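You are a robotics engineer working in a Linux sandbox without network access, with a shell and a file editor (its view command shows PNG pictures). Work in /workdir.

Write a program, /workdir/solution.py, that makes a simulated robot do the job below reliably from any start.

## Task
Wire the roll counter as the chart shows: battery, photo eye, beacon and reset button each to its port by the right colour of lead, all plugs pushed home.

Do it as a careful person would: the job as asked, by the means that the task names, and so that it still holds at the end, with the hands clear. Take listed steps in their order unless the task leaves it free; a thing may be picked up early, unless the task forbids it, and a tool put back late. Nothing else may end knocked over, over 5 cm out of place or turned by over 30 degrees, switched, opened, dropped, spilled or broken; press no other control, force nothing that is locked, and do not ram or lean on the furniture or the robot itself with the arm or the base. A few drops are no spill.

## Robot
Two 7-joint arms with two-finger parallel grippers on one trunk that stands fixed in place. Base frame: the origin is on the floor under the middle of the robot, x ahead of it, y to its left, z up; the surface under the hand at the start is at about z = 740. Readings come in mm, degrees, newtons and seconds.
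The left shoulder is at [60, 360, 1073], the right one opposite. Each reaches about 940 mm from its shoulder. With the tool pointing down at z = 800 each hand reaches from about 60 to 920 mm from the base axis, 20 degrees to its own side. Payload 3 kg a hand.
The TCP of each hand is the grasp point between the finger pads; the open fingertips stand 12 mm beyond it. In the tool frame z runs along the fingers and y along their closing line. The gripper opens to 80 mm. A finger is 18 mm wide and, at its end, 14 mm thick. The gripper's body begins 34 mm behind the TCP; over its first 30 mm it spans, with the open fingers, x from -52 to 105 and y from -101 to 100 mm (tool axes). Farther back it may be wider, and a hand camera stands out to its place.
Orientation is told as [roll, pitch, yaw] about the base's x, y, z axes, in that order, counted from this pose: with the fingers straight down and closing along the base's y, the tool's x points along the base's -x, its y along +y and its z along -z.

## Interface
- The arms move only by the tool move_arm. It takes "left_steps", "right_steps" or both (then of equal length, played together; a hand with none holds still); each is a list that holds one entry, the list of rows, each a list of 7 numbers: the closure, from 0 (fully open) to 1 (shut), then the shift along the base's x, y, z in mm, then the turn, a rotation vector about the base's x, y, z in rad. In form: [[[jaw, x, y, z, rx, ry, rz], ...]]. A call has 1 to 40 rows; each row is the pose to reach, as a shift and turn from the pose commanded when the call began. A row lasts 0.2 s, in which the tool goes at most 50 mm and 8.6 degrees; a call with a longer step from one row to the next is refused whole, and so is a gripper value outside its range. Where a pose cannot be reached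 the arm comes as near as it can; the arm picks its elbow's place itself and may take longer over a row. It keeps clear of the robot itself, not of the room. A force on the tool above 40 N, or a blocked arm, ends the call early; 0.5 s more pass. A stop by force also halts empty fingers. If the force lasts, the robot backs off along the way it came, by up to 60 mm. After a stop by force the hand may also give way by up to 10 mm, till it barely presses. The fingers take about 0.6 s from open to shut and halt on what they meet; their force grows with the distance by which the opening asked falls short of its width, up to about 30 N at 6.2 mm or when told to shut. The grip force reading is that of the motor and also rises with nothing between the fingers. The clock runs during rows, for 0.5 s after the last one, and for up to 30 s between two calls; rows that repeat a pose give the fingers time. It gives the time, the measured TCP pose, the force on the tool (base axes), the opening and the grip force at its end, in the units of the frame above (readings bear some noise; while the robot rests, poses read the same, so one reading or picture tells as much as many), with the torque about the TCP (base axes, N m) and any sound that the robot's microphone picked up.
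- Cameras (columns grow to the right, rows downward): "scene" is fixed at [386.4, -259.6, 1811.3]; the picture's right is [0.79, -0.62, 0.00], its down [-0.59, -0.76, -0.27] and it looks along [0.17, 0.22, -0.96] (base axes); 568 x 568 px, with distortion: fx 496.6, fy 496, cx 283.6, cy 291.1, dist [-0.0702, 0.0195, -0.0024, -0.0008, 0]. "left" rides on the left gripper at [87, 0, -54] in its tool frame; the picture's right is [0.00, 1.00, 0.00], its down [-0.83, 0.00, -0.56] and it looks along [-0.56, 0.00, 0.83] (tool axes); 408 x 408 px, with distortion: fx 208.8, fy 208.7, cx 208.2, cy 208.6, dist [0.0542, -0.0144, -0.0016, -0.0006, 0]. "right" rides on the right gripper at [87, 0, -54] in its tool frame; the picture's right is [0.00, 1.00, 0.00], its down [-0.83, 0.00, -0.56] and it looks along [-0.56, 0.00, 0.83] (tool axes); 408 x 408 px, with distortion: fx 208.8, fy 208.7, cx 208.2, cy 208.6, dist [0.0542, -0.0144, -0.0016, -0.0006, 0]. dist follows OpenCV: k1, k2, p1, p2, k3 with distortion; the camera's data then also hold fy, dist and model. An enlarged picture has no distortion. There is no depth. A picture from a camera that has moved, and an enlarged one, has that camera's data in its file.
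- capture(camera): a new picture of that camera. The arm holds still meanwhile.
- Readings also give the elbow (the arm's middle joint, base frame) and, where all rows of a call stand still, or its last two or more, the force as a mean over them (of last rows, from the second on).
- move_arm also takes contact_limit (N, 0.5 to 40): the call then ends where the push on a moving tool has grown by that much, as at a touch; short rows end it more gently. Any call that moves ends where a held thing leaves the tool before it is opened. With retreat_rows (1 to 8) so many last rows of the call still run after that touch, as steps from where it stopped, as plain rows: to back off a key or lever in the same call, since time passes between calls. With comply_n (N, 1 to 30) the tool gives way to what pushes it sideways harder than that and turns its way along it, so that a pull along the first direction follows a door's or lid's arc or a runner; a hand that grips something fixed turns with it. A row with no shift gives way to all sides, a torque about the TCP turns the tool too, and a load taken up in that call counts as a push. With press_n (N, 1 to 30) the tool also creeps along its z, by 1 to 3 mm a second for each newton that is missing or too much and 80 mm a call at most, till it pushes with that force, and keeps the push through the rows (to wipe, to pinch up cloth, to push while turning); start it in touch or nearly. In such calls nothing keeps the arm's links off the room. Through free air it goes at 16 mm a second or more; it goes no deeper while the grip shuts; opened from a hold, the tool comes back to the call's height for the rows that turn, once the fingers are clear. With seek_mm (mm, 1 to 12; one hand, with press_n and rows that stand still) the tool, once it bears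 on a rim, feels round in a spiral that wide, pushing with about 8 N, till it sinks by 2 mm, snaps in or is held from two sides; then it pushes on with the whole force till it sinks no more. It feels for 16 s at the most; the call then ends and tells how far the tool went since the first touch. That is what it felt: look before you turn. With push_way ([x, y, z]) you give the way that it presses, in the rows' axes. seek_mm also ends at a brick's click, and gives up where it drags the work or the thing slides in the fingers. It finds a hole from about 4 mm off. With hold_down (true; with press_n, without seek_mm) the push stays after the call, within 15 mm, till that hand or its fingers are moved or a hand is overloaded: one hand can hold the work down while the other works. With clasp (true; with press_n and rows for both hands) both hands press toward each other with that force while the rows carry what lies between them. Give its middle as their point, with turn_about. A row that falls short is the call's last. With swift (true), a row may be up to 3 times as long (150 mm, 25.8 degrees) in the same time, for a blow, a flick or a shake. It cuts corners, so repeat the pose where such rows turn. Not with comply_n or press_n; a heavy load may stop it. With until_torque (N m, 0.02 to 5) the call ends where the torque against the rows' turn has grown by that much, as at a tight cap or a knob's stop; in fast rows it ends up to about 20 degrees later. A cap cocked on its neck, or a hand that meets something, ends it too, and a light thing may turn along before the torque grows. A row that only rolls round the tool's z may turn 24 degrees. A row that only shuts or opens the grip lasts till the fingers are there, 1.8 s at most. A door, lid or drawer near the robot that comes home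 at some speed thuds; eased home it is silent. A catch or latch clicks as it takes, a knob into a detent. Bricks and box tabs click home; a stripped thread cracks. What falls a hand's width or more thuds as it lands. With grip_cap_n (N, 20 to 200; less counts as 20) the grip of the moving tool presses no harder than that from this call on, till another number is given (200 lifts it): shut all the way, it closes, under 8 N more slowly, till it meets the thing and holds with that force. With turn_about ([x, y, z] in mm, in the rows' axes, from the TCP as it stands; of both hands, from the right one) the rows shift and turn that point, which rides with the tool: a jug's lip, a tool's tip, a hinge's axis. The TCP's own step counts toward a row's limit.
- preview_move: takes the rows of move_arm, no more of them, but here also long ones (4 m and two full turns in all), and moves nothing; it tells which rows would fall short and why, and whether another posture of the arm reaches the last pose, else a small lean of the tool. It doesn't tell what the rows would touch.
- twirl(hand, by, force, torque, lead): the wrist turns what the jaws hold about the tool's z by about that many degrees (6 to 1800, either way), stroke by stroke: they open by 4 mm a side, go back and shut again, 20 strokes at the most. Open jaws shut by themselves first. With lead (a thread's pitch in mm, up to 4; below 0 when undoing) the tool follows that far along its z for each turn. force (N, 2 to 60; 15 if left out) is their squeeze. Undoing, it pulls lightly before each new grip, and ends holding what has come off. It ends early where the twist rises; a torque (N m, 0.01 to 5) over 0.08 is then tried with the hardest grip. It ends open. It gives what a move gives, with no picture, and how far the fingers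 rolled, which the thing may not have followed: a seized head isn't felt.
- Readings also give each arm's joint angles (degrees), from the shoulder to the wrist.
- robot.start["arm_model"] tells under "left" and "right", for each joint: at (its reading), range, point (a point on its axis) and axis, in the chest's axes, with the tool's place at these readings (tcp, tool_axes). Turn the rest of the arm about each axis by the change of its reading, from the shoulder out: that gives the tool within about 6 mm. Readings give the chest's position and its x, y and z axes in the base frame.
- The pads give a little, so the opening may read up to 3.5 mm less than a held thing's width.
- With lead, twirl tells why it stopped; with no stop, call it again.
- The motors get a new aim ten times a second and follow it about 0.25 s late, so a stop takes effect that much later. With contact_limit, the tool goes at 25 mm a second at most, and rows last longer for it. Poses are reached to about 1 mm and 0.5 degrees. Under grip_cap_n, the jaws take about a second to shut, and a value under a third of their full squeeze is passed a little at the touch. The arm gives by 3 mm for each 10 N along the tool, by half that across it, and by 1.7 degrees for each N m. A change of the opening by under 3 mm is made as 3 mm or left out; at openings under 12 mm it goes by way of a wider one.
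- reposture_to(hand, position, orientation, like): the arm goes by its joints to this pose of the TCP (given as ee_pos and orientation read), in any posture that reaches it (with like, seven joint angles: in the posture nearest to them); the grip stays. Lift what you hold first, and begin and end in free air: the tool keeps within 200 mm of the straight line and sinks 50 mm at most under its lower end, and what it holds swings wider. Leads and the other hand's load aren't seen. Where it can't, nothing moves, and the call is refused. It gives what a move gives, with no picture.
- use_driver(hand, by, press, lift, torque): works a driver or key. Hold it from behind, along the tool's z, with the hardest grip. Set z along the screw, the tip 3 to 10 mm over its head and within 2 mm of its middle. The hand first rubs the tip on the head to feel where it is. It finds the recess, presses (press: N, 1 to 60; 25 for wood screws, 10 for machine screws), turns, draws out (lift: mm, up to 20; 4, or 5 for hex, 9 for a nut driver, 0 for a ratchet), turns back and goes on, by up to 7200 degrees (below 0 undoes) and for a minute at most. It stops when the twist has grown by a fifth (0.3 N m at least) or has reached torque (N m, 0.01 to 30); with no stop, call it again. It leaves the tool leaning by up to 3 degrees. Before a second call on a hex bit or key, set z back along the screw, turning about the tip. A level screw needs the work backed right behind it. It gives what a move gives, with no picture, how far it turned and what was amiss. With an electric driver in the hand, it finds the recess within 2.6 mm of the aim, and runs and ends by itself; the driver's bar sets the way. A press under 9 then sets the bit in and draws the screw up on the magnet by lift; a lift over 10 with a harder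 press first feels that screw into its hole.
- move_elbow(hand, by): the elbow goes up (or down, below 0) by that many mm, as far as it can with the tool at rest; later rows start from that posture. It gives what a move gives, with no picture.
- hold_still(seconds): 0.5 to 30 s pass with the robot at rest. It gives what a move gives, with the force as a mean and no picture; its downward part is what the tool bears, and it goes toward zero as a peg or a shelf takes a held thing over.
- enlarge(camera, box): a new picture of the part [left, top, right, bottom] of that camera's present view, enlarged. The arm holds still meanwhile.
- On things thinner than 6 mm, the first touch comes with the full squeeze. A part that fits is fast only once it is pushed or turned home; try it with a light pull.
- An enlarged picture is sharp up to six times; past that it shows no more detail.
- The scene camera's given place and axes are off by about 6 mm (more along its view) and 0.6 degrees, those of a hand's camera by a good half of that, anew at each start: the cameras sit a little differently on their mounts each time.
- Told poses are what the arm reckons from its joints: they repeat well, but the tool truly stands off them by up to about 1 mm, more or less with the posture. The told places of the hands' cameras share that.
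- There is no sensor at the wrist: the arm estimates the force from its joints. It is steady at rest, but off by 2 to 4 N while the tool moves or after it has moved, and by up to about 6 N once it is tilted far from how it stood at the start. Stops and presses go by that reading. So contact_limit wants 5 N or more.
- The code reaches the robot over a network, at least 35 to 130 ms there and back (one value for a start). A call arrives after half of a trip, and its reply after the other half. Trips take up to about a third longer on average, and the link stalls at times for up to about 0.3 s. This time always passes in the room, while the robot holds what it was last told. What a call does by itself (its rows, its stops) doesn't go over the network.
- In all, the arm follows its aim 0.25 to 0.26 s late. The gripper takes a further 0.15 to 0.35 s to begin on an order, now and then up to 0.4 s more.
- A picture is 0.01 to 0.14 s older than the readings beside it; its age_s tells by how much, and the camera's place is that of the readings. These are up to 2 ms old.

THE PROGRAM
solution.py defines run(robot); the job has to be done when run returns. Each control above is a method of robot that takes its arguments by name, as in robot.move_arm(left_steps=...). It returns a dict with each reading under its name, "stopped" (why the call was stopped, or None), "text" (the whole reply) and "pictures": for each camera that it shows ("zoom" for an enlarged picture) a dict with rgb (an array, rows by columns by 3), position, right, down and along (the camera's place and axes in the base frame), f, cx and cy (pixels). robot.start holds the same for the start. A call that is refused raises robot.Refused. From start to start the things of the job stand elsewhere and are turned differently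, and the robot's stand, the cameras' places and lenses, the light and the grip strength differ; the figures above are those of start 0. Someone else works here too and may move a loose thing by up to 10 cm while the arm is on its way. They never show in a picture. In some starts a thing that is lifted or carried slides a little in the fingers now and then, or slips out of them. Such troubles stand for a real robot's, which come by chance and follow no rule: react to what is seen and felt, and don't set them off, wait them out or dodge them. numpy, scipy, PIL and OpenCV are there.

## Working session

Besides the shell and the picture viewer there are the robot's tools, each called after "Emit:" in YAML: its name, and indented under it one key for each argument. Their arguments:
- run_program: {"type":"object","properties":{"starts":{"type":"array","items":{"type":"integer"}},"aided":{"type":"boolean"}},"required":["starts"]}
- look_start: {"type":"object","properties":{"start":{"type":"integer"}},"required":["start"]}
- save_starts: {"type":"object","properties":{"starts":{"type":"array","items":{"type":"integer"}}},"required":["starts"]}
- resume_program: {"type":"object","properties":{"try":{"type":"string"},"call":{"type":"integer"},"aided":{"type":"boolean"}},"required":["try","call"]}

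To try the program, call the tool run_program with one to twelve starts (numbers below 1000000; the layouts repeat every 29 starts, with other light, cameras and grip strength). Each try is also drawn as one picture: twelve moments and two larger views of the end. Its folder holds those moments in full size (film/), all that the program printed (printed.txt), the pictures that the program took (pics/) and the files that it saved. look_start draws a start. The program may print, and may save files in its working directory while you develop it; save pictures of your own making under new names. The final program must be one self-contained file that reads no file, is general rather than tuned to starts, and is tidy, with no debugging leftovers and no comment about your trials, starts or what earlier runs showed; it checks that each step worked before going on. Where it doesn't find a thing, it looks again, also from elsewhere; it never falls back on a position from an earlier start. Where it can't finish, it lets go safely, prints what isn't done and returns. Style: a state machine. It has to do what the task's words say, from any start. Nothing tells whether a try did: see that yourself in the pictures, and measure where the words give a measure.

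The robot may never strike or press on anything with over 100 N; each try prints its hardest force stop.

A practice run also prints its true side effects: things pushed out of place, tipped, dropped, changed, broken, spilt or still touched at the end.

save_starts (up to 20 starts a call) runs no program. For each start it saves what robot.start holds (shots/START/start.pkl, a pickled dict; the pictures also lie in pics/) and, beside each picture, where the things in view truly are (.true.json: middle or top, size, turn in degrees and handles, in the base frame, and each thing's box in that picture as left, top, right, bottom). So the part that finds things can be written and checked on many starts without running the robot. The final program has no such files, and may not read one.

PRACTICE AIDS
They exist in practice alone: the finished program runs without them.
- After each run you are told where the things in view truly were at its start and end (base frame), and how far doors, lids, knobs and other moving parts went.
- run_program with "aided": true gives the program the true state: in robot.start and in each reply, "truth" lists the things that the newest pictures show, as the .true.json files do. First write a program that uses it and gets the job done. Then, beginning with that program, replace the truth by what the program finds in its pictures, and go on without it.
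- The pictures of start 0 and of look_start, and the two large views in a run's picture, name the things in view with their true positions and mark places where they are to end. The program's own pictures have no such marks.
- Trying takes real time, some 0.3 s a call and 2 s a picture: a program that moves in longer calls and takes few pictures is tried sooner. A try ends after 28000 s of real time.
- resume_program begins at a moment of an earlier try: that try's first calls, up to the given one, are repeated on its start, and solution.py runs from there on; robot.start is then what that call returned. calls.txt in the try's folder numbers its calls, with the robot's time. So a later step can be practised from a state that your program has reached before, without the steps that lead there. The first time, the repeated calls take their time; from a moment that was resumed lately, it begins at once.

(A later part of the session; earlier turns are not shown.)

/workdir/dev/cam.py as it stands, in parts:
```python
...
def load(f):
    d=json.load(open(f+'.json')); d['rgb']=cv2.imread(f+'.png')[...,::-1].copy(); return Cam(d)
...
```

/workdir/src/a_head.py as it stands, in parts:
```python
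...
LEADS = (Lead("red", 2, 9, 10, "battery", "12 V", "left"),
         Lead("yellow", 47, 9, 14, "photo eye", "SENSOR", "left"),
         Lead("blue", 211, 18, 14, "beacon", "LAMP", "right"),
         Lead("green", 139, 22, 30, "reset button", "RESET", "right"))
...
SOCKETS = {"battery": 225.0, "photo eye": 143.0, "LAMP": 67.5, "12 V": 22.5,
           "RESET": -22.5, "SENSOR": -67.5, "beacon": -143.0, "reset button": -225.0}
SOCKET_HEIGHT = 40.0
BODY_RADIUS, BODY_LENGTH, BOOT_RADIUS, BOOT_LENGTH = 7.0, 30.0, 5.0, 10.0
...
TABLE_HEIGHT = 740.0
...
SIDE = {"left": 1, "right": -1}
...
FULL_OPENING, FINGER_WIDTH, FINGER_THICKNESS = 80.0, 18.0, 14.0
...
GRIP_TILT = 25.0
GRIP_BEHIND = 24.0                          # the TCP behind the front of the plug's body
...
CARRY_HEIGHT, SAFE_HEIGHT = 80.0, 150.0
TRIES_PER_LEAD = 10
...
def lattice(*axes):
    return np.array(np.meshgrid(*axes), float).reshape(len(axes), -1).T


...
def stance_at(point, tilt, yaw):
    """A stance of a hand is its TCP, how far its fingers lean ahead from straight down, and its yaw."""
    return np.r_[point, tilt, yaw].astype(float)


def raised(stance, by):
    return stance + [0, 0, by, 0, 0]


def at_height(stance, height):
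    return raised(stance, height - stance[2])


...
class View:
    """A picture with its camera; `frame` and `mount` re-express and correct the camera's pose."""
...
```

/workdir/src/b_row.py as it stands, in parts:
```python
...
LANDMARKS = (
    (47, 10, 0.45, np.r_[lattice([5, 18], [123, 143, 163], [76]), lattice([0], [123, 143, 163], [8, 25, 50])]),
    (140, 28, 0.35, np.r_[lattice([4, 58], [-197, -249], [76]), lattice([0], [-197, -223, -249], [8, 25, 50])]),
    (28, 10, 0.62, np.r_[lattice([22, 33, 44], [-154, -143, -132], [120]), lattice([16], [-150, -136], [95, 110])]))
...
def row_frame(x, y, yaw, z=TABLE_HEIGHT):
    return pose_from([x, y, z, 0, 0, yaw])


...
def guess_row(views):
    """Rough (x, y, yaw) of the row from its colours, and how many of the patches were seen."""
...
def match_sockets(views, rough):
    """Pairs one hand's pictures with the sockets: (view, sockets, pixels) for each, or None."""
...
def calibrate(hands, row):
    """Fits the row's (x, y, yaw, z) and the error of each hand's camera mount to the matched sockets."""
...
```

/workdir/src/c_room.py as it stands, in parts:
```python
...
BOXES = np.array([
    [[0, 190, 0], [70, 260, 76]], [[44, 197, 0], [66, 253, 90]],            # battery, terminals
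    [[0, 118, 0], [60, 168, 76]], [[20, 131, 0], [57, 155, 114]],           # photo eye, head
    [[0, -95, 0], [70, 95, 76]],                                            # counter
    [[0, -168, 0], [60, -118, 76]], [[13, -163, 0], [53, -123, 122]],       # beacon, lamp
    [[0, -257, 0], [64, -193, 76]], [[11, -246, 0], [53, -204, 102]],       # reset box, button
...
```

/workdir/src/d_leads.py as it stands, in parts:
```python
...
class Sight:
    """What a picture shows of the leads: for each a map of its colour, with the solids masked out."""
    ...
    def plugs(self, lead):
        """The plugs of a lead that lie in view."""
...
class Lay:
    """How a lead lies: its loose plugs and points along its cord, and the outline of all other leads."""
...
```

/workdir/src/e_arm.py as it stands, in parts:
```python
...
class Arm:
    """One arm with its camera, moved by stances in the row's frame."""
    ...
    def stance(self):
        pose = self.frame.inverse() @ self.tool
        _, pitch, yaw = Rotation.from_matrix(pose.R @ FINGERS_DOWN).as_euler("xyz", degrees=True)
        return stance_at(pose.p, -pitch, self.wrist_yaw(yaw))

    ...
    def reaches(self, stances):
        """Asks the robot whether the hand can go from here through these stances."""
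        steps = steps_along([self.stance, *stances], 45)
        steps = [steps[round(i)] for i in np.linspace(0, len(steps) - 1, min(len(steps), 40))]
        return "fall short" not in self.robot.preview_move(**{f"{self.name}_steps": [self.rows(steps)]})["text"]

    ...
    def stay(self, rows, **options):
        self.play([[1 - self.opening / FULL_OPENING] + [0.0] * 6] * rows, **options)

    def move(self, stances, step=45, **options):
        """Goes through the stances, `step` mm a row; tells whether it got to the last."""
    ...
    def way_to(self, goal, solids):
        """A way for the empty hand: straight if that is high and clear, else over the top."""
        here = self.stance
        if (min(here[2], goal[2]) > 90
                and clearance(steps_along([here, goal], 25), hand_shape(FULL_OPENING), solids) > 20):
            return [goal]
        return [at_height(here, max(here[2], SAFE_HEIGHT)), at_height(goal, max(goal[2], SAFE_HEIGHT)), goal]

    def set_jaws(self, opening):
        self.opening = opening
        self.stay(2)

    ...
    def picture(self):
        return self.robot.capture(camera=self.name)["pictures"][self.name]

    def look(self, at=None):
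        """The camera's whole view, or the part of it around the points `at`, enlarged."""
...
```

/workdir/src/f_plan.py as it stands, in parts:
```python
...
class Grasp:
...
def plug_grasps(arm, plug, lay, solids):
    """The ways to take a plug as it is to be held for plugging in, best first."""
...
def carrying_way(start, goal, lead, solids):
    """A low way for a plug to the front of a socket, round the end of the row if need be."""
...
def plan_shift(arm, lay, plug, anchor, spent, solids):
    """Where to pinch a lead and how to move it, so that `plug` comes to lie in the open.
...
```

```bash
cd /workdir && cat src/f_plan.py src/g_job.py dev/tail.py dev/lib.py dev/lg.sh
```

```text
# ---------------------------------------------------------------- planning

@dataclass(frozen=True)
class Grasp:
    stance: np.ndarray
    opening: float
    cost: float
    thickness: float    # of what it takes


def tip_drop(tilt):
    """How far the lowest edge of the fingertips is below the TCP."""
    return 12 * np.cos(np.radians(tilt)) + 9 * np.sin(np.radians(tilt))


def spare_room(stance, opening, solids):
    """The hand's least gap to the solids on its way down to a stance."""
    return clearance([stance, raised(stance, 60), raised(stance, 120)], hand_shape(opening), solids)


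def grasps_at(arm, point, courses, thickness, tip_height, tilts, clutter, solids):
    """The ways to close the fingers round something that runs through `point` along one of the courses.

    The hand may stand askew to it, since the pads turn it straight as they close.
    """
    clutter = clutter[clutter[:, 2] > tip_height] - point
    grasps = []
    for course, askew in lattice(courses, SKEWS):
        yaw = arm.wrist_yaw(course + askew)
        along, across = abs(clutter @ np.c_[heading(yaw), heading(yaw + 90)]).T
        room = across[along < 13].min(initial=99) - CORD_RADIUS
        snug = thickness / np.cos(np.radians(askew)) + FINGER_WIDTH * np.tan(np.radians(abs(askew)))
        play = min(2 * (room - FINGER_THICKNESS - 1) - snug, 18)
        for tilt in tilts if play >= 6 else ():
            stance = stance_at(point * [1, 1, 0] + (tip_height + tip_drop(tilt)) * UP, tilt, yaw)
            gap = spare_room(stance, snug + play, solids)
            if gap > 5 and arm.spare_reach(stance) > 0:
                cost = 0.5 * abs(askew) + 0.4 * tilt + 2 * max(15 - gap, 0) + 1.5 * (18 - play) + 0.1 * abs(yaw)
                grasps.append(Grasp(stance, snug + play, cost, thickness))
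    return sorted(grasps, key=lambda grasp: grasp.cost)


def plug_grasps(arm, plug, lay, solids):
    """The ways to take a plug as it is to be held for plugging in, best first."""
    point = plug.point(BODY_LENGTH / 2 - GRIP_BEHIND)
    if not on_table(point):
        return []
    clutter = lay.clutter(but=plug)
    clutter = clutter[np.linalg.norm((clutter - plug.point(-25))[:, :2], axis=1) > 9]
    return grasps_at(arm, point, [plug.yaw], 2 * BODY_RADIUS, TIP_HEIGHT, [GRIP_TILT], clutter, solids)


def carrying_way(start, goal, lead, solids):
    """A low way for a plug to the front of a socket, round the end of the row if need be."""
    plug = tool_pose(stance_at([0, 0, 0], GRIP_TILT, 0)).inverse().apply(
        lattice([0, GRIP_BEHIND, GRIP_BEHIND + lead.pin], [-BODY_RADIUS, BODY_RADIUS], [-tip_drop(GRIP_TILT)]))
    shape = np.r_[hand_shape(2 * BODY_RADIUS), plug]
    last = at_height(goal, CARRY_HEIGHT)
    ways = [[at_height(start, CARRY_HEIGHT), last, goal]]
    for height in (CARRY_HEIGHT, 115, SAFE_HEIGHT):
        for yaw, x in lattice([start[4] / 2, start[4], 0], [goal[0], -130]):
            ways.append([at_height(start, height), stance_at([x, start[1], height], GRIP_TILT, yaw), last, goal])
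    needed = min(12, clearance([start, goal], shape, solids) - 1)
    return next((way for way in ways if clearance(steps_along(way, 15), shape, solids) > needed), ways[-1])


def pinches(arm, lay, plug, solids):
    """Where a lead can be held to shift `plug`: (cost, grasp, length of cord up to it), best first.

    The plug itself, the cord next to it and the bend between two loose plugs give the surest result.
    """
    found = []
    for ahead in (-7, 0, 7) if on_table(plug.centre) else ():
        grasps = grasps_at(arm, plug.point(ahead), [plug.yaw, plug.yaw + 180], 2 * BODY_RADIUS,
                           2 * CORD_RADIUS + 0.8, [0], lay.clutter(but=plug), solids)
        found += [(grasp.cost + abs(ahead), grasp, 0) for grasp in grasps[:2]]
    if len(lay.cord) == 0:
        return found
    tree = spatial.cKDTree(lay.cord)
    ends = [tree.query(each.point(-BODY_LENGTH))[1] for each in (plug, *lay.plugs)]
    lengths = sparse.csgraph.dijkstra(linked(lay.cord), indices=ends)
    clutter = lay.clutter()
    for i in np.unique(np.round(lay.cord / 10), axis=0, return_index=True)[1]:
        near = lay.cord[tree.query_ball_point(lay.cord[i], 11)]
        length = min(lengths[0, i], CORD_LENGTH - lengths[1:, i].min()) if np.isinf(lengths[0, i]) else lengths[0, i]
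        if not (10 < length < CORD_LENGTH - 80 and on_table(lay.cord[i], 3) and len(near) > 5):
            continue
        point = lay.cord[tree.query_ball_point(lay.cord[i], 4)].mean(0)
        course = yaw_of(np.linalg.svd(near - near.mean(0))[2][0])
        along, across = abs((clutter - point) @ np.c_[heading(course), heading(course + 90)]).T
        apart = clutter[(along > 22) | (across > 11)]
        doubt = 10 + 0.6 * max(length - 30, 0)
        if len(lay.plugs) == 2:
            doubt = min(doubt, 0.6 * abs(length - CORD_LENGTH / 2))
        grasps = grasps_at(arm, point, [course, course + 180], 2 * CORD_RADIUS, TIP_HEIGHT, [0, 15, 30], apart, solids)
        found += [(grasp.cost + min(doubt, 70), grasp, length) for grasp in grasps[:2]]
    return sorted(found, key=lambda pinch: pinch[0])


def towed(start, goal, trailer):
    """By how many degrees something at `trailer` swings round while its hitch goes straight to `goal`."""
    back, bar = (start - goal)[:2], (trailer - start)[:2]
    angle = wrap(yaw_of(bar) - yaw_of(back))
    shrink = np.exp(-np.linalg.norm(back) / np.linalg.norm(bar))
    return 2 * np.degrees(np.arctan(np.tan(np.radians(angle) / 2) * shrink)) - angle


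def moved(plug, start, goal, swing):
    turn = pose_from([0, 0, 0, 0, 0, swing])
    return Plug(goal + turn.apply(plug.centre - start), turn.apply(plug.axis))


def place_cost(arm, plug, clutter, solids):
    """How poor a place this would be for a plug that is to be picked up, allowing for its doubt."""
    point = plug.point(BODY_LENGTH / 2 - GRIP_BEHIND) * [1, 1, 0] + (TIP_HEIGHT + tip_drop(GRIP_TILT)) * UP
    stances = [stance_at(point, GRIP_TILT, arm.wrist_yaw(plug.yaw + askew)) for askew in (-15, 15)]
    gap = max(clearance([stance], hand_shape(36), solids) for stance in stances)
    crowd = np.linalg.norm((clutter - point)[:, :2], axis=1).min(initial=99)
    return (3 * max(35 - gap, 0) + 3 * max(30 - max(map(arm.spare_reach, stances)), 0) + 1.5 * max(45 - crowd, 0)
            + 1.5 * max(TABLE_FRONT + 150 - plug.centre[0], 0) + 3 * max(abs(plug.centre[1]) + 110 - TABLE_SIDE, 0)
            + 0.3 * max(abs(plug.yaw) - 20, 0))


def carries(arm, start, plug, lay, solids):
    """Short moves of a plug that is held closely: (cost, goal, swing) for each."""
    far_cord = lay.cord[np.linalg.norm(lay.cord - plug.centre, axis=1) > 70]
    clutter = np.concatenate([far_cord, Lay(lay.lead, lay.plugs, far_cord[:0], lay.others).clutter(but=plug)])
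    front = lay.cord[:, 0].min(initial=0)
    for dx, dy, swing in lattice(np.arange(-125, 76, 25), np.arange(-125, 126, 25), [-20, 0, 20]):
        if 20 < np.hypot(dx, dy) < 140:
            goal = start + [dx, dy, 0]
            overhang = max(TABLE_FRONT - front - dx, 0) if dx < 0 else 0
            yield (0.3 * np.hypot(dx, dy) + 0.4 * abs(swing) + 0.7 * overhang
                   + place_cost(arm, moved(plug, start, goal, swing), clutter, solids)), goal, swing


def tows(arm, start, plug, lay, solids):
    """Straight tows of a lead with its plugs trailing: (cost, goal, swing) for each."""
    middle = np.mean([each.centre for each in lay.plugs], 0)
    others = spatial.cKDTree(np.r_[lay.others[:, :2], [[9e3, 0]]])
    for goal in lattice(np.arange(TABLE_FRONT + 12, 101, 30), arm.side * np.arange(20, 581, 35), [0]):
        angle = abs(wrap(yaw_of(middle - start) - yaw_of(start - goal)))
        if angle > 100 or np.linalg.norm(goal - start) < 40:
            continue
        hitches = np.linspace(start, goal, 7)[1:]
        trail = np.array([moved(each, start, hitch, towed(start, hitch, middle)).centre
                          for hitch in hitches for each in lay.plugs])
        swing = towed(start, goal, middle)
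        yield (0.1 * np.linalg.norm(goal - start) + 0.4 * max(angle - 45, 0) + 4 * (gaps(trail, solids) < 5).sum()
               + 5 * (others.query(trail[:, :2])[0] < 15).sum()
               + place_cost(arm, moved(plug, start, goal, swing), lay.others, solids)), goal, swing


def plan_shift(arm, lay, plug, anchor, spent, solids):
    """Where to pinch a lead and how to move it, so that `plug` comes to lie in the open.

    `anchor` is where its cord leaves the other plug if that is in already; places in `spent`
    have been tried in vain. Returns the grasp and the way from it, or None.
    """
    plans, tried = [], []
    for cost, grasp, length in pinches(arm, lay, plug, solids):
        start = grasp.stance[:3] * [1, 1, 0]
        if any(np.linalg.norm(grasp.stance - other) < 40 for other in tried):
            continue
        tried.append(grasp.stance)
        cost += 60 * sum(np.linalg.norm(start - other) < 25 for other in spent)
        for more, goal, swing in (carries if length < 70 else tows)(arm, start, plug, lay, solids):
            end = stance_at(goal + grasp.stance[2] * UP, grasp.stance[3], grasp.stance[4] + swing)
            if (on_table(goal, 10) and arm.spare_reach(end) > 0
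                    and (anchor is None or np.linalg.norm(goal - anchor) < CORD_LENGTH - length - 20)):
                plans.append((cost + more, grasp, end))
        if len(tried) == 8:
            break
    for _, grasp, end in sorted(plans, key=lambda plan: plan[0])[:100]:
        for lift in (18, 45, 75):
            way = [raised(grasp.stance, lift), raised(end, lift), end]
            if clearance(steps_along(way, 15), hand_shape(grasp.opening), solids) > 5:
                if arm.reaches(arm.way_to(grasp.stance, solids) + way):
                    return grasp, way
                break
    return None


# ---------------------------------------------------------------- the job

# Stances for the left hand to look from; the right hand's are their mirror images.
SOCKET_VIEWS = ([-90, 190, 170, -5, 20], [-80, 160, 100, 25, 0], [-70, 170, 110, 20, -35])
LEAD_VIEWS = ([-110, 330, 250, 0, 0], [50, 400, 230, 5, 0], [-130, 120, 250, 0, 0], [150, 380, 230, -15, -40])
REST = [-150, 430, 280, 0, 0]


class Job:
    """The state machine: each state is a method that acts, checks, and returns the next state."""

    def __init__(self, robot):
        self.robot = robot
        self.arms = {name: Arm(robot, name) for name in SIDE}
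        self.plugged = set()                        # sockets with their plug home
        self.tries = dict.fromkeys(LEADS, 0)
        self.lead = self.arm = self.socket = None   # what is being worked on
        self.lay = self.plug = self.way = None
        self.checks = 0

    def run(self):
        state = self.locate_row
        while state:
            state = state()

    # -- helpers

    @property
    def solids(self):
        return np.array([*BOXES, *map(plug_box, self.plugged)])

    def travel(self, arm, goal):
        return arm.move(arm.way_to(goal, self.solids))

    def go_to_view(self, arm, view):
        return self.travel(arm, np.array(view, float) * [1, arm.side, 1, 1, arm.side])

    def sight(self, at=None):
        return Sight(self.arm.look(at), self.solids)

    def let_go(self, opening=26):
        self.arm.set_jaws(opening)
        self.arm.move([at_height(self.arm.stance, SAFE_HEIGHT)])

    def take(self, stance, opening):
        """Comes down on something, the last bit by feel, and shuts the fingers on it."""
        self.arm.opening = opening
        if not self.travel(self.arm, raised(stance, 20)):
            return
        if not self.arm.move([stance], contact_limit=8):
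            self.arm.move([raised(self.arm.stance, 1)])
        self.arm.set_jaws(0)

    def holds_plug(self):
        return 2 * BODY_RADIUS - 3.5 < self.arm.width < 2 * BODY_RADIUS + 1

    # -- states

    def locate_row(self):
        views = [View(picture) for picture in self.robot.start["pictures"].values()]
        self.rough, patches = guess_row(views)
        if patches < len(LANDMARKS):
            return self.finish
        for arm in self.arms.values():
            arm.frame = row_frame(*self.rough)
            self.go_to_view(arm, REST)
        return self.calibrate_hands

    def calibrate_hands(self):
        for arm in self.arms.values():
            views = []
            for view in SOCKET_VIEWS:
                self.go_to_view(arm, view)
                views.append(View(arm.picture()))
            fit = calibrate(views, self.rough)
            self.go_to_view(arm, REST)
            if fit is None:
                return self.finish
            arm.frame, arm.mount = fit
        return self.choose_socket

    def choose_socket(self):
        for lead in LEADS:
            for socket in (lead.device, lead.port):
                if socket not in self.plugged and self.tries[lead] < TRIES_PER_LEAD:
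                    if self.arm and self.arm.name != lead.hand:
                        self.go_to_view(self.arm, REST)
                    self.lead, self.socket, self.arm = lead, socket, self.arms[lead.hand]
                    self.tries[lead] += 1
                    return self.survey
        return self.check_all

    def survey(self):
        loose = 2 - len(self.plugged & {self.lead.device, self.lead.port})
        lays = []
        for view in LEAD_VIEWS:
            self.arm.opening = FULL_OPENING
            self.go_to_view(self.arm, view)
            lay = read_lay(self.sight(), self.lead)
            if len(lay.cord):
                around = lattice([-50, 50], [-50, 50], [0])
                close = read_lay(self.sight((lay.cord[:, None] + around).reshape(-1, 3)), self.lead)
                lays.append(Lay(close.plugs[:loose], close.cord, np.r_[close.others, lay.others]))
                if len(lays[-1].plugs) == loose:
                    break
        if not lays:
            return self.choose_socket
        self.lay = max(lays, key=lambda lay: (len(lay.plugs), len(lay.cord)))
        if not self.lay.plugs:
            return self.choose_socket
        self.plug = min(self.lay.plugs, key=lambda plug: abs(plug.centre[1]))
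        grasp = plug_grasp(self.arm, self.plug, self.lay, self.solids)
        if grasp and self.arm.reaches(self.arm.way_to(grasp[0], self.solids)):
            return self.pick
        return self.drag_lead

    def drag_lead(self):
        lead, arm = self.lead, self.arm
        anchor = next((np.array([-BODY_LENGTH - BOOT_LENGTH, SOCKETS[socket], SOCKET_HEIGHT])
                       for socket in self.plugged & {lead.device, lead.port}), None)
        plan = plan_drag(arm, self.lay, self.lay.plugs, anchor, self.solids)
        if plan is None:
            return self.choose_socket
        stance, opening, way = plan
        self.take(stance, opening)
        if 1 < arm.width < 2 * CORD_RADIUS + 1.5:
            if arm.move([*way[:-1], raised(way[-1], 15)], step=20):
                arm.move([raised(way[-1], 4)], contact_limit=8)
        self.let_go(18)
        return self.choose_socket

    def pick(self):
        arm = self.arm
        hold = holding_stance(arm, self.plug)
        self.travel(arm, raised(hold, 120))
        lay = read_lay(self.sight(self.plug.centre + lattice([-55, 55], [-55, 55], [0])), self.lead)
        near = [plug for plug in lay.plugs if np.linalg.norm(plug.centre - self.plug.centre) < 15]
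        grasp = near and plug_grasp(arm, near[0], lay, self.solids)
        if not grasp:
            return self.drag_lead if near else self.choose_socket
        self.picked = grasp[0]
        self.take(*grasp)
        if not self.holds_plug():
            self.let_go(grasp[1])
            return self.choose_socket
        return self.carry

    def carry(self):
        arm = self.arm
        home = holding_stance(arm, Plug(np.array([-BODY_LENGTH / 2, SOCKETS[self.socket], SOCKET_HEIGHT]), heading(0)))
        self.home = home
        self.way = carrying_way(arm.stance, home - [self.lead.pin + 25, 0, 0, 0, 0], self.lead, self.solids)
        arrived = arm.move(self.way, step=25)
        if not self.holds_plug():
            self.let_go()
            return self.choose_socket
        return self.insert if arrived else self.put_back

    def insert(self):
        arm = self.arm
        before = self.home - [self.lead.pin + 4, 0, 0, 0, 0]
        arm.move([before], step=15)
        if np.linalg.norm(arm.stance - before) > 0.5:
            arm.move([before])
        arm.stay(5, press_n=24, seek_mm=4, push_way=arm.frame.R[:, 0].tolist())
        if arm.stance[0] > self.home[0] - 3:
            self.let_go(24)
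            return self.check_plug
        arm.move([self.way[-1]], step=15)
        return self.put_back

    def put_back(self):
        self.arm.move([*self.way[-2::-1], raised(self.picked, 15)], step=25)
        self.arm.move([self.picked], contact_limit=8)
        self.let_go()
        return self.choose_socket

    def seated_gap(self, lead, socket):
        middle = np.array([-BODY_LENGTH, SOCKETS[socket], SOCKET_HEIGHT])
        self.travel(self.arm, stance_at([50, middle[1], 180], 0, 0))
        view = self.arm.look(middle + lattice([-50, 30], [-40, 40], [0]))
        return Sight(view, BOXES).seated_gap(lead, socket)

    def check_plug(self):
        gap = self.seated_gap(self.lead, self.socket)
        if gap is not None and gap < 2:
            self.plugged.add(self.socket)
        return self.choose_socket

    def check_all(self):
        return self.finish

    def finish(self):
        for arm in self.arms.values():
            self.go_to_view(arm, REST)
        for lead in LEADS:
            for socket in (lead.device, lead.port):
                if socket not in self.plugged:
                    print(f"Not done: the {lead.colour} lead is not home in the {socket} socket.")
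        return None


def run(robot):
    Job(robot).run()


# ---- dev tail (logging only)
import pickle, time
np.set_printoptions(precision=1, suppress=True, linewidth=200)
_LOG = []
_F = open("log.txt", "w")
def _log(*a):
    print(*a, file=_F, flush=True)
class _Spy:
    def __init__(s, robot):
        s._r = robot; s.start = robot.start; s.Refused = robot.Refused; s.n = 0; s.truth = robot.start.get("truth"); s.t = 0; s.job = None
    def __getattr__(s, name):
        f = getattr(s._r, name)
        def call(**kw):
            r = f(**kw); s.n += 1; s.truth = r.get("truth", s.truth); s.t = r.get("time", s.t)
            if name == "move_arm":
                h = "left" if "left_steps" in kw else "right"
                a = s.job.arms[h]; a.read(r)
                ex = [l for l in r["text"].split("\n") if "heard" in l or "went" in l or "short" in l]
                _log(f"   {s.n} t{s.t} {h[0]} {len(kw[h+'_steps'][0])}r", a.stance, "F", r[h + "_contact_force"], "w", r[h + "_width"], "g", r[h + "_grip_force"], {k: v for k, v in kw.items() if "steps" not in k and k != "push_way"} or "", r["stopped"] or "", *ex)
            elif name == "preview_move":
                if "short" in r["text"]: _log(f"   {s.n} preview", r["text"][:200])
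            else: _log(f"   {s.n} {name}", kw.get("camera"))
            j = s.job
            _LOG.append(dict(n=s.n, call=name, state=s.state, truth=s.truth, lead=j.lead and j.lead.colour, socket=j.socket, plugged=set(j.plugged),
                             hand=j.arm and j.arm.name, arms={h: (a.frame.p, a.frame.R, a.mount.p, a.mount.R, a.tool.p, a.tool.R) for h, a in j.arms.items()}))
            return r
        return call
def _true_plugs(spy, job):
    out = []
    for t in spy.truth or []:
        if job.lead and t["name"] == job.lead.colour + " plug":
            c = job.arm.frame.inverse().apply(np.array(t["centre"]) + heading(t["yaw"] + 90) * (5 - job.lead.pin / 2))
            out.append(f"({c[0]:.0f} {c[1]:.0f} {c[2]:.0f} y{wrap(t['yaw']+90):.0f} t{t['tilt']})")
    return " ".join(out)
def run(robot):
    spy = _Spy(robot); job = spy.job = Job(spy); state = job.locate_row; seq = []
    try:
        while state:
            spy.state = state.__name__
            _log(f"{spy.state} {job.lead and job.lead.colour} {job.socket} t{spy.t} truth {_true_plugs(spy, job)}")
            if spy.state == "pick": _log("   plug", job.plug.centre, round(job.plug.yaw))
            if spy.state == "carry" and DEV_HAND: pass
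            if spy.state == "insert" and DEV_HAND:
                p = job.arm.stance[:3] + [5, 0, -8]; job.arm.look(p + lattice([-1, 1], [-1, 1], [0]))
                _log("   inhand truth", _true_plugs(spy, job), "tcp", job.arm.stance)
            seq.append(dict(survey="S", drag_lead="D", pick="p", carry="c", insert="i", put_back="B", check_plug="v ").get(spy.state, ""))
            state = state()
            if spy.t > DEV_LIMIT: _log("limit"); break
    finally:
        pickle.dump(_LOG, open("log.pkl", "wb"))
        print("".join(seq), len(job.plugged), "t", spy.t)
_gap = Job.seated_gap
def _seated(self, lead, socket):
    g = _gap(self, lead, socket); _log("   gap", lead.colour, socket, g); return g
Job.seated_gap = _seated
DEV_HAND, DEV_LIMIT = True, 400
import sys, glob, json, os, pickle, numpy as np, cv2, time
src=''.join(open(f).read() for f in sorted(glob.glob('/workdir/src/[a-z]_*.py')))
exec(compile(src,'core','exec'),globals())
def pic(f):
    f=f.replace('.png','').replace('.json','')
    d=json.load(open(f+'.json')); d['rgb']=cv2.imread(f+'.png')[...,::-1].copy(); return d
def pics(run,cam): return [pic(f) for f in sorted(glob.glob(f'{run}/pics/*_{cam}.png'))]
def truth0(layout):
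    T={}
    for c in ['scene','left','right']:
        for t in json.load(open(f'/workdir/shots/{layout%29}/pics/000_{c}.true.json'))['things']: T[(t['name'],tuple(t['centre']))]=t
    return list(T.values())
def show(f,ims,cols):
    ims=[(np.clip(i,0,1)*255).astype(np.uint8) if i.dtype!=np.uint8 else i for i in ims]
    ims=[np.dstack([i]*3) if i.ndim==2 else i for i in ims]
    H=max(i.shape[0] for i in ims); W=max(i.shape[1] for i in ims)
    ims=[np.pad(i,((0,H-i.shape[0]+2),(0,W-i.shape[1]+2),(0,0))) for i in ims]
    while len(ims)%cols: ims.append(np.zeros_like(ims[0]))
    cv2.imwrite(f,np.vstack([np.hstack(ims[i:i+cols]) for i in range(0,len(ims),cols)])[...,::-1])
np.set_printoptions(precision=2,suppress=True,linewidth=200)
def entries(run):
    """log entries of picture calls, with 'file' and a corrected View maker"""
    L=[e for e in pickle.load(open(f'/workdir/runs/{run}/log.pkl','rb')) if e['call'] in('capture','enlarge')]
    F=[f for f in sorted(glob.glob(f'/workdir/runs/{run}/pics/*.png'),key=lambda f:int(os.path.basename(f).split('_')[0])) if not os.path.basename(f).startswith('000')]
    for e,f in zip(L,F): e['file']=f
    return L[:len(F)]
def eview(e):
    a=e['arms'][e['hand']]; return View(pic(e['file']),Pose(a[0],a[1]),Pose(a[2],a[3]))
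def upright(e,size=400):
    im=cv2.resize(pic(e['file'])['rgb'][::-1,::-1].copy(),(size,size),interpolation=cv2.INTER_CUBIC)
    cv2.putText(im,f"{e['file'].split('/')[-3][9:]} {e['n']} {e['state'][:6]} {e['lead']}",(4,16),0,.5,(255,255,0),1); return im
#!/bin/bash
# lg.sh run from_call to_call
awk -v a=$2 -v b=$3 '{ if ($1 ~ /^[0-9]+$/) n=$1; if (n>=a && n<=b) print }' runs/$1/log.txt | grep -v "capture\|enlarge\|^choose" | sed "s/the commanded pose is now the measured one//; s/{'contact_limit': \([0-9]*\)}/CL\1/; s/{'press_n.*}//; s/stopped in row//; s/([a-z]* hand)//; s/approached as far as the arm can//; s/  */ /g" | cut -c1-${4:-210}
```

View /workdir/start0/pics/000_scene.png

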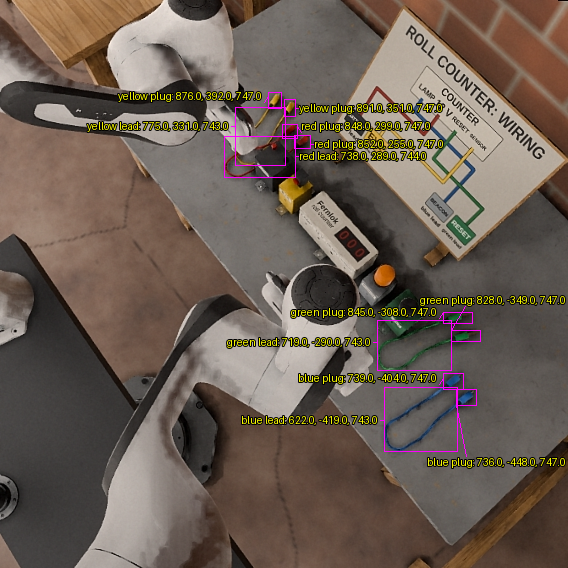

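```bash
cd /workdir && cat dev/t8.py dev/t9.py dev/mont.py && ls view runs/009_start37 runs/009_start37/film && nproc && free -g
```

```text
exec(open('dev/lib.py').read())
CAL=pickle.load(open('dev/cal.pkl','rb'))
def V(s,h,k):
    c=CAL[s,h]; return View(pics(f'runs/008_start{s}',h)[k],Pose(c[0],c[1]),Pose(c[2],c[3]))
class R:
    start=pickle.load(open('shots/0/start.pkl','rb'))
    def preview_move(s,**k): return dict(text='ok')
def px(p,side): return (int(300-side*(p[1]-side*330)*0.85*side),int(270-p[0]*0.85))
ims=[]
for s in range(29,41):
  for h,leads in (('left',LEADS[:2]),('right',LEADS[2:])):
    c=CAL[s,h]; arm=Arm(R(),h); arm.frame=Pose(c[0],c[1]); side=arm.side
    SS=[Sight(V(s,h,k),BOXES) for k in (4,5)]
    im=np.full((520,600,3),90,np.uint8); P=lambda p:px(p,side)
    cv2.rectangle(im,P([-200,-640]),P([420,640]),(130,130,130),-1)
    for lo,hi in BOXES: cv2.rectangle(im,P(lo),P(hi),(30,30,30),1)
    for k,L in enumerate(leads):
        col=dict(red=(255,0,0),yellow=(255,255,0),blue=(0,60,255),green=(0,255,0))[L.colour]
        lay=read_lay(SS[0],L)
        if len(lay.plugs)<2: lay=read_lay(SS[1],L)
        if k==1: lay=Lay(L,lay.plugs,lay.cord,np.zeros((0,3)))
        for q in np.r_[lay.cord,np.concatenate([plug_points(p,L) for p in lay.plugs])]: cv2.circle(im,P(q),1,col,-1)
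        plug=min(lay.plugs,key=lambda p:abs(p.centre[1]))
        g=plug_grasps(arm,plug,lay,BOXES)
        if g:
            way=carrying_way(g[0].stance,np.array([-49-L.pin,SOCKETS[L.device],49,25,0]),L,BOXES)
            cv2.polylines(im,[np.array([P(w) for w in way])],False,(255,255,255),1); print(s,L.colour,'direct askew %.0f open %.0f'%(g[0].stance[4]-plug.yaw,g[0].opening),len(way),way[0][2])
        else:
            t=time.time(); pl=plan_shift(arm,lay,plug,None,[],BOXES); print(s,L.colour,'drag',pl and (pl[0].thickness,pl[0].stance.round(),pl[1][1].round()),'%.1f'%(time.time()-t))
            if pl:
                a,b=pl[0].stance,pl[1][-1]; cv2.arrowedLine(im,P(a),P(b),col,1,tipLength=.05)
                cv2.line(im,P(a[:3]+20*heading(a[4]+90)),P(a[:3]-20*heading(a[4]+90)),(255,255,255),2)
                q=moved(plug,a[:3],b[:3],b[4]-a[4]); cv2.line(im,P(q.point(-15)),P(q.point(15)),(255,0,255),5)
    cv2.putText(im,f'{s} {h}',(5,20),0,.7,(255,255,255),2); ims.append(cv2.resize(im,None,fx=.55,fy=.55,interpolation=cv2.INTER_AREA))
show('view/m1.png',ims,6)
exec(open('dev/lib.py').read())
D=[]
for run in sorted(glob.glob('runs/008*')+glob.glob('runs/009*')):
    rough,_=guess_row([View(pics(run,c)[0]) for c in ('scene','left','right')])
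    M=[match_sockets([View(p) for p in pics(run,h)[1:4]],rough) for h in ('left','right')]
    T=row_frame(760 if rough[0]>735 else 710,50*round(rough[1]/50),0)
    D.append((run,rough,M,T))
for PIX in (0.15,0.3,0.6):
  for joint in (0,1):
    E=[]
    for run,rough,M,T in D:
        if joint:
            row,m=calibrate(M,np.r_[rough,740]); e=row_frame(*row).apply(SOCKET_POINTS)-T.apply(SOCKET_POINTS)
        else:
            e=np.r_[[ (row_frame(*calibrate([m],np.r_[rough,740])[0]).apply(SOCKET_POINTS)-T.apply(SOCKET_POINTS))[sl] for m,sl in zip(M,(slice(0,4),slice(4,8)))]].reshape(-1,3)
        E.append(e)
    E=np.array(E); print(PIX,joint,'mean',E.mean((0,1)),'sd',E.std((0,1)),'max',abs(E).max((0,1)))
print([[len(x[1]) for m in d[2] for x in m] for d in D])
import sys, cv2, numpy as np, glob
out=sys.argv[1]; cols=int(sys.argv[2]); size=int(sys.argv[3]); files=sys.argv[4:]
ims=[]
for f in files:
    im=cv2.imread(f)
    if ('scene' not in f) and ('film' not in f) and ('noflip' not in out): im=im[::-1,::-1].copy()
    im=cv2.resize(im,(size,size),interpolation=cv2.INTER_CUBIC)
    cv2.putText(im,f.split('/')[-1][:-4],(4,16),0,0.5,(0,255,255),1)
    ims.append(im)
while len(ims)%cols: ims.append(np.zeros_like(ims[0]))
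cv2.imwrite(out,np.vstack([np.hstack(ims[i:i+cols]) for i in range(0,len(ims),cols)]))
runs/009_start37:
calls.txt
film
film.png
log.pkl
log.txt
pics
printed.txt
solution.py

runs/009_start37/film:
00_0s.png
01_17s.png
02_38s.png
03_56s.png
04_84s.png
05_106s.png
06_134s.png
07_162s.png
08_206s.png
09_243s.png
10_303s.png
11_356s.png

view:
a.png
b.png
m0.png
m1.png
m12.png
m18.png
m24.png
m6.png
2
               total        used        free      shared  buff/cache   available
Mem:               3           0           3           0           0           3
Swap:              0           0           0
```

```bash
cd /workdir && cat > src/g_job.py <<'EOF'


# ---------------------------------------------------------------- the job

# Stances for the left hand to look from; the right hand's are their mirror images.
SOCKET_VIEWS = ([-90, 190, 170, -5, 20], [-80, 160, 100, 25, 0], [-70, 170, 110, 20, -35])
LEAD_VIEWS = ([-110, 330, 250, 0, 0], [50, 400, 230, 5, 0], [-130, 120, 250, 0, 0], [110, 380, 200, 10, -40])
REST = [-150, 430, 280, 0, 0]
ASIDE = ([440, 380, 340, 0, -25], [480, 240, 340, 10, 0], [400, 470, 340, 10, -10])     # while the row is unknown
WIRING = [(lead, socket) for lead in LEADS for socket in (lead.device, lead.port)]


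def around(point, reach):
    return point + lattice([-reach, reach], [-reach, reach], [0])


class Job:
    """The state machine: each state is a method that acts, checks, and returns the next state."""

    def __init__(self, robot):
        self.robot = robot
        self.arms = {name: Arm(robot, name) for name in SIDE}
        self.views = [View(picture) for picture in robot.start["pictures"].values()]
        self.searches = 0
        self.rough = None                           # the row's first estimate
        self.plugged = set()                        # sockets that have been given their plug
        self.checked = set()                        # those seen to hold it since the last work
        self.tries = dict.fromkeys(LEADS, 0)
        self.lead = self.arm = self.socket = None   # what is being worked on
        self.spent = []                             # places where its lead has been held before
        self.lay = self.plug = None
        self.picked = self.home = self.way = None   # the stances of the plug in hand

    def run(self):
        state = self.locate_row
        while state:
            try:
                state = state()
            except self.robot.Refused as refusal:
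                print(f"A move was refused: {refusal}")
                state = None if state == self.finish else self.finish

    # -- helpers

    @property
    def solids(self):
        return np.array([*BOXES, *map(plug_box, self.plugged)])

    @property
    def anchor(self):
        """Where the lead's cord leaves the plug that is in already, if one is."""
        return next((np.array([-BODY_LENGTH - BOOT_LENGTH, SOCKETS[socket], SOCKET_HEIGHT])
                     for socket in self.plugged & {self.lead.device, self.lead.port}), None)

    def travel(self, arm, goal):
        return arm.move(arm.way_to(goal, self.solids))

    def go_to_view(self, arm, view):
        arm.opening = FULL_OPENING
        self.travel(arm, np.array(view, float) * [1, arm.side, 1, 1, arm.side])
        arm.stay(1)

    def turn_to(self, lead, socket):
        if self.arm and self.arm.name != lead.hand:
            self.go_to_view(self.arm, REST)
        if socket != self.socket:
            self.spent = []
        self.lead, self.socket, self.arm = lead, socket, self.arms[lead.hand]

    def read_lay(self, at=None):
        return read_lay(Sight(self.arm.look(at), self.solids), self.lead)

    def best_grasp(self, plug, lay):
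        """The best way to take a plug for plugging in, unless that has failed there twice."""
        if sum(np.linalg.norm(plug.centre - place) < 20 for place in self.spent) >= 2:
            return None
        return next((grasp for grasp in plug_grasps(self.arm, plug, lay, self.solids)[:3]
                     if self.arm.reaches(self.arm.way_to(grasp.stance, self.solids))), None)

    def take(self, grasp):
        """Comes down on something, the last bit by feel, and tells whether the fingers then hold it."""
        arm = self.arm
        arm.opening = grasp.opening
        self.spent.append(grasp.stance[:3] * [1, 1, 0])
        if self.travel(arm, raised(grasp.stance, 20)):
            if not arm.move([grasp.stance], contact_limit=8):
                arm.move([raised(arm.stance, 1)])
            if arm.stance[2] < grasp.stance[2] + 2.5:
                arm.set_jaws(0)
                if arm.holds(grasp.thickness):
                    return True
        self.let_go(grasp.opening)
        return False

    def set_down(self, way, opening):
        if self.arm.move([*way[:-1], raised(way[-1], 15)], step=20):
            self.arm.move([raised(way[-1], 1.5)], contact_limit=8)
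        self.let_go(opening)

    def let_go(self, opening=26):
        if self.arm.opening < opening:
            self.arm.set_jaws(opening)
        self.arm.move([at_height(self.arm.stance, max(self.arm.stance[2], SAFE_HEIGHT))])

    def push_home(self, force, **options):
        """Presses the plug in hand into its socket; tells whether it snapped in."""
        self.arm.stay(5, press_n=force, push_way=self.arm.frame.R[:, 0].tolist(), **options)
        return "snap" in self.arm.heard

    def seated_gap(self):
        """How far the plug in the socket stands out, seen from along the row; None if none is seen."""
        arm, y = self.arm, SOCKETS[self.socket]
        for aside, height in ((15, 150), (70, 190)):
            self.go_to_view(arm, [-33, max(arm.side * y + aside, aside + 45), height, 0, -90])
            view = arm.look(around(np.array([-BODY_LENGTH - 10, y, SOCKET_HEIGHT]), 45))
            gap = Sight(view, BOXES).seated_gap(self.lead, self.socket)
            if gap is not None:
                return gap
        return None

    # -- states

    def locate_row(self):
        self.rough, patches = guess_row(self.views)
        if patches < len(LANDMARKS):
            return self.look_again
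        for arm in self.arms.values():
            arm.frame = row_frame(*self.rough)
            self.go_to_view(arm, REST)
        return self.calibrate_hands

    def look_again(self):
        if self.searches == len(ASIDE):
            print("The row of boxes was not found.")
            return self.finish
        for arm in self.arms.values():
            arm.frame = row_frame(0, 0, 0)
            arm.move([np.array(ASIDE[self.searches], float) * [1, arm.side, 1, 1, arm.side]])
        self.views = [View(self.robot.capture(camera=name)["pictures"][name]) for name in ("scene", *SIDE)]
        self.searches += 1
        return self.locate_row

    def calibrate_hands(self):
        hands = []
        for arm in self.arms.values():
            views = []
            for view in SOCKET_VIEWS:
                self.go_to_view(arm, raised(np.array(view), 10 * self.searches))
                views.append(View(arm.picture()))
            self.go_to_view(arm, REST)
            hands.append(match_sockets(views, self.rough))
            if hands[-1] is None:
                return self.look_again
        row, mounts = calibrate(hands, np.r_[self.rough, TABLE_HEIGHT])
        for arm, mount in zip(self.arms.values(), mounts):
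            arm.frame, arm.mount = row_frame(*row), mount
        return self.choose_socket

    def choose_socket(self):
        for lead, socket in WIRING:
            if socket not in self.plugged and self.tries[lead] < TRIES_PER_LEAD:
                self.turn_to(lead, socket)
                self.tries[lead] += 1
                return self.survey
        for lead, socket in WIRING:
            if socket in self.plugged - self.checked:
                self.turn_to(lead, socket)
                return self.check_plug
        return self.finish

    def survey(self):
        loose = 2 if self.anchor is None else 1
        lays = []
        for view in LEAD_VIEWS:
            self.go_to_view(self.arm, view)
            whole = self.read_lay()
            if len(whole.cord):
                close = self.read_lay(np.concatenate([around(point, 50) for point in whole.cord]))
                lays.append(Lay(self.lead, close.plugs[:loose], close.cord, np.r_[close.others, whole.others]))
                if len(lays[-1].plugs) == loose:
                    break
        if not lays:
            return self.choose_socket
        self.lay = max(lays, key=lambda lay: (len(lay.plugs), len(lay.cord)))
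        self.lay.plugs.sort(key=lambda plug: abs(plug.centre[1]))
        for self.plug in self.lay.plugs[:1 if len(self.spent) < 2 else 2]:
            if self.best_grasp(self.plug, self.lay):
                return self.pick
        return self.shift_lead

    def shift_lead(self):
        for self.plug in self.lay.plugs:
            if self.plug is not self.lay.plugs[0] and self.best_grasp(self.plug, self.lay):
                return self.pick
            plan = plan_shift(self.arm, self.lay, self.plug, self.anchor, self.spent, self.solids)
            if plan:
                grasp, way = plan
                self.checked.clear()
                if self.take(grasp):
                    self.set_down(way, grasp.opening)
                break
        return self.choose_socket

    def pick(self):
        arm = self.arm
        self.travel(arm, raised(plug_grasps(arm, self.plug, self.lay, self.solids)[0].stance, 120))
        lay = self.read_lay(around(self.plug.centre, 55))
        near = [plug for plug in lay.plugs if np.linalg.norm(plug.centre - self.plug.centre) < 13]
        grasp = near and self.best_grasp(near[0], lay)
        if not grasp:
            self.spent.append(self.plug.centre)
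            return self.choose_socket
        self.checked.clear()
        return self.carry if self.take(grasp) else self.choose_socket

    def carry(self):
        arm = self.arm
        self.picked = arm.stance
        height = SOCKET_HEIGHT + self.picked[2] - BODY_RADIUS
        self.home = stance_at([-GRIP_BEHIND, SOCKETS[self.socket], height], GRIP_TILT, 0)
        self.way = carrying_way(self.picked, self.home - [self.lead.pin + 25, 0, 0, 0, 0], self.lead, self.solids)
        arrived = arm.move(self.way, step=25)
        if not arm.holds(2 * BODY_RADIUS):
            self.let_go()
            return self.choose_socket
        return self.insert if arrived else self.put_back

    def insert(self):
        arm = self.arm
        before = self.home - [self.lead.pin + 5, 0, 0, 0, 0]
        arm.move([before], step=15)
        if np.linalg.norm(arm.stance - before) > 0.5:
            arm.move([before])
        snapped = self.push_home(24, seek_mm=6)
        if not snapped and arm.stance[0] > self.home[0] - self.lead.pin + 4:
            snapped = self.push_home(30)
        if snapped or arm.stance[0] > self.home[0] - 3:
            self.let_go(24)
            self.plugged.add(self.socket)
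            return self.choose_socket if snapped else self.check_plug
        arm.move([self.way[-1]], step=15)
        return self.put_back

    def put_back(self):
        self.set_down([*self.way[-2::-1], self.picked], 26)
        return self.choose_socket

    def check_plug(self):
        gap = self.seated_gap()
        if gap is None:
            self.plugged.discard(self.socket)
        elif gap < 3.5 or self.tries[self.lead] >= TRIES_PER_LEAD:
            self.checked.add(self.socket)
        else:
            self.home = stance_at([-GRIP_BEHIND - gap, SOCKETS[self.socket], SOCKET_HEIGHT + 6], GRIP_TILT, 0)
            return self.press_again
        return self.choose_socket

    def press_again(self):
        self.tries[self.lead] += 1
        if self.take(Grasp(self.home, 26, 0, 2 * BODY_RADIUS)):
            self.push_home(30)
            self.let_go(24)
        return self.check_plug

    def finish(self):
        for arm in self.arms.values():
            if self.rough is not None and self.searches < len(ASIDE):
                self.go_to_view(arm, REST)
        for lead, socket in WIRING:
            if socket not in self.checked:
                print(f"Not done: the {lead.colour} lead is not home in the {socket} socket.")
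        return None


def run(robot):
    Job(robot).run()
EOF
grep -h "heard" runs/009_start37/log.txt | head -3; grep -h -m3 "heard" -r runs/00[67]*/printed.txt | head; head -c 600 runs/009_start37/calls.txt; python3 - <<'EOF'
import pickle
d=pickle.load(open('/workdir/shots/0/start.pkl','rb')); print(d.keys())
EOF
```

```text
   30 t37.0 l 5r [-24.5 224.6  47.9  23.8  -0.4] F [-1.2, 1.6, 0.2] w 12.8 g 29.9 {'press_n': 24, 'seek_mm': 4} stopped in row 5 (left hand): it sank and bears again, or is held from two sides; the commanded pose is now the measured one the left tool went since the first touch: [7.7, 0.3, -0.1] heard: snap
   59 t77.5 l 5r [-25.3  21.7  48.2  23.2  -0.4] F [-3.9, 1.5, 1.7] w 12.8 g 29.5 {'press_n': 24, 'seek_mm': 4} stopped in row 5 (left hand): it sank and bears again, or is held from two sides; the commanded pose is now the measured one the left tool went since the first touch: [7.5, 0.1, 0.0] heard: snap
   77 t105.6 l 5r [-22.9 142.3  47.7  23.8  -0.2] F [0.2, 3.2, 1.7] w 12.5 g 30.1 {'press_n': 24, 'seek_mm': 4} stopped in row 5 (left hand): it sank and bears again, or is held from two sides; the commanded pose is now the measured one the left tool went since the first touch: [10.6, 0.3, -0.1] heard: snap
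heard: snap
    ['the right tool went since the first touch: [9.9, 0.6, 0.1]', 'heard: snap', 'stopped in row 5 (right hand): it sank and bears again, or is held from two sides; the commanded pose is now the measured one'] [686.4, 67.5, 788.0] [-1.0, -24.0, -0.1]
1 2.1 s move_arm
2 3.7 s move_arm
3 5.7 s move_arm
4 5.7 s capture
5 7.3 s move_arm
6 7.4 s capture
7 8.9 s move_arm
8 9.0 s capture
9 11.3 s move_arm
10 13.3 s move_arm
11 13.3 s capture
12 14.9 s move_arm
13 15.0 s capture
14 16.6 s move_arm
15 16.6 s capture
16 18.9 s move_arm
17 20.1 s move_arm
18 20.2 s capture
19 20.9 s enlarge
20 21.6 s preview_move
21 23.5 s move_arm
22 23.6 s enlarge
23 25.7 s move_arm
24 27.1 s move_arm
25 28.4 s move_arm
26 31.0 s move_arm
27 31.1 s enlarge
28 32.0 s move_arm
29 32.9 s move_arm
30 37.0 s move_arm
31 38.4 s move_arm
32 39.6 s move_arm
33 41.0 s move_dict_keys(['stopped', 'text', 'time', 'left_ee_pos', 'left_orientation', 'left_contact_force', 'left_torque', 'left_width', 'left_grip_force', 'left_joint angles', 'left_elbow', 'right_ee_pos', 'right_orientation', 'right_contact_force', 'right_torque', 'right_width', 'right_grip_force', 'right_joint angles', 'right_elbow', 'chest position', 'chest axes', 'pictures', 'arm_model'])
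```

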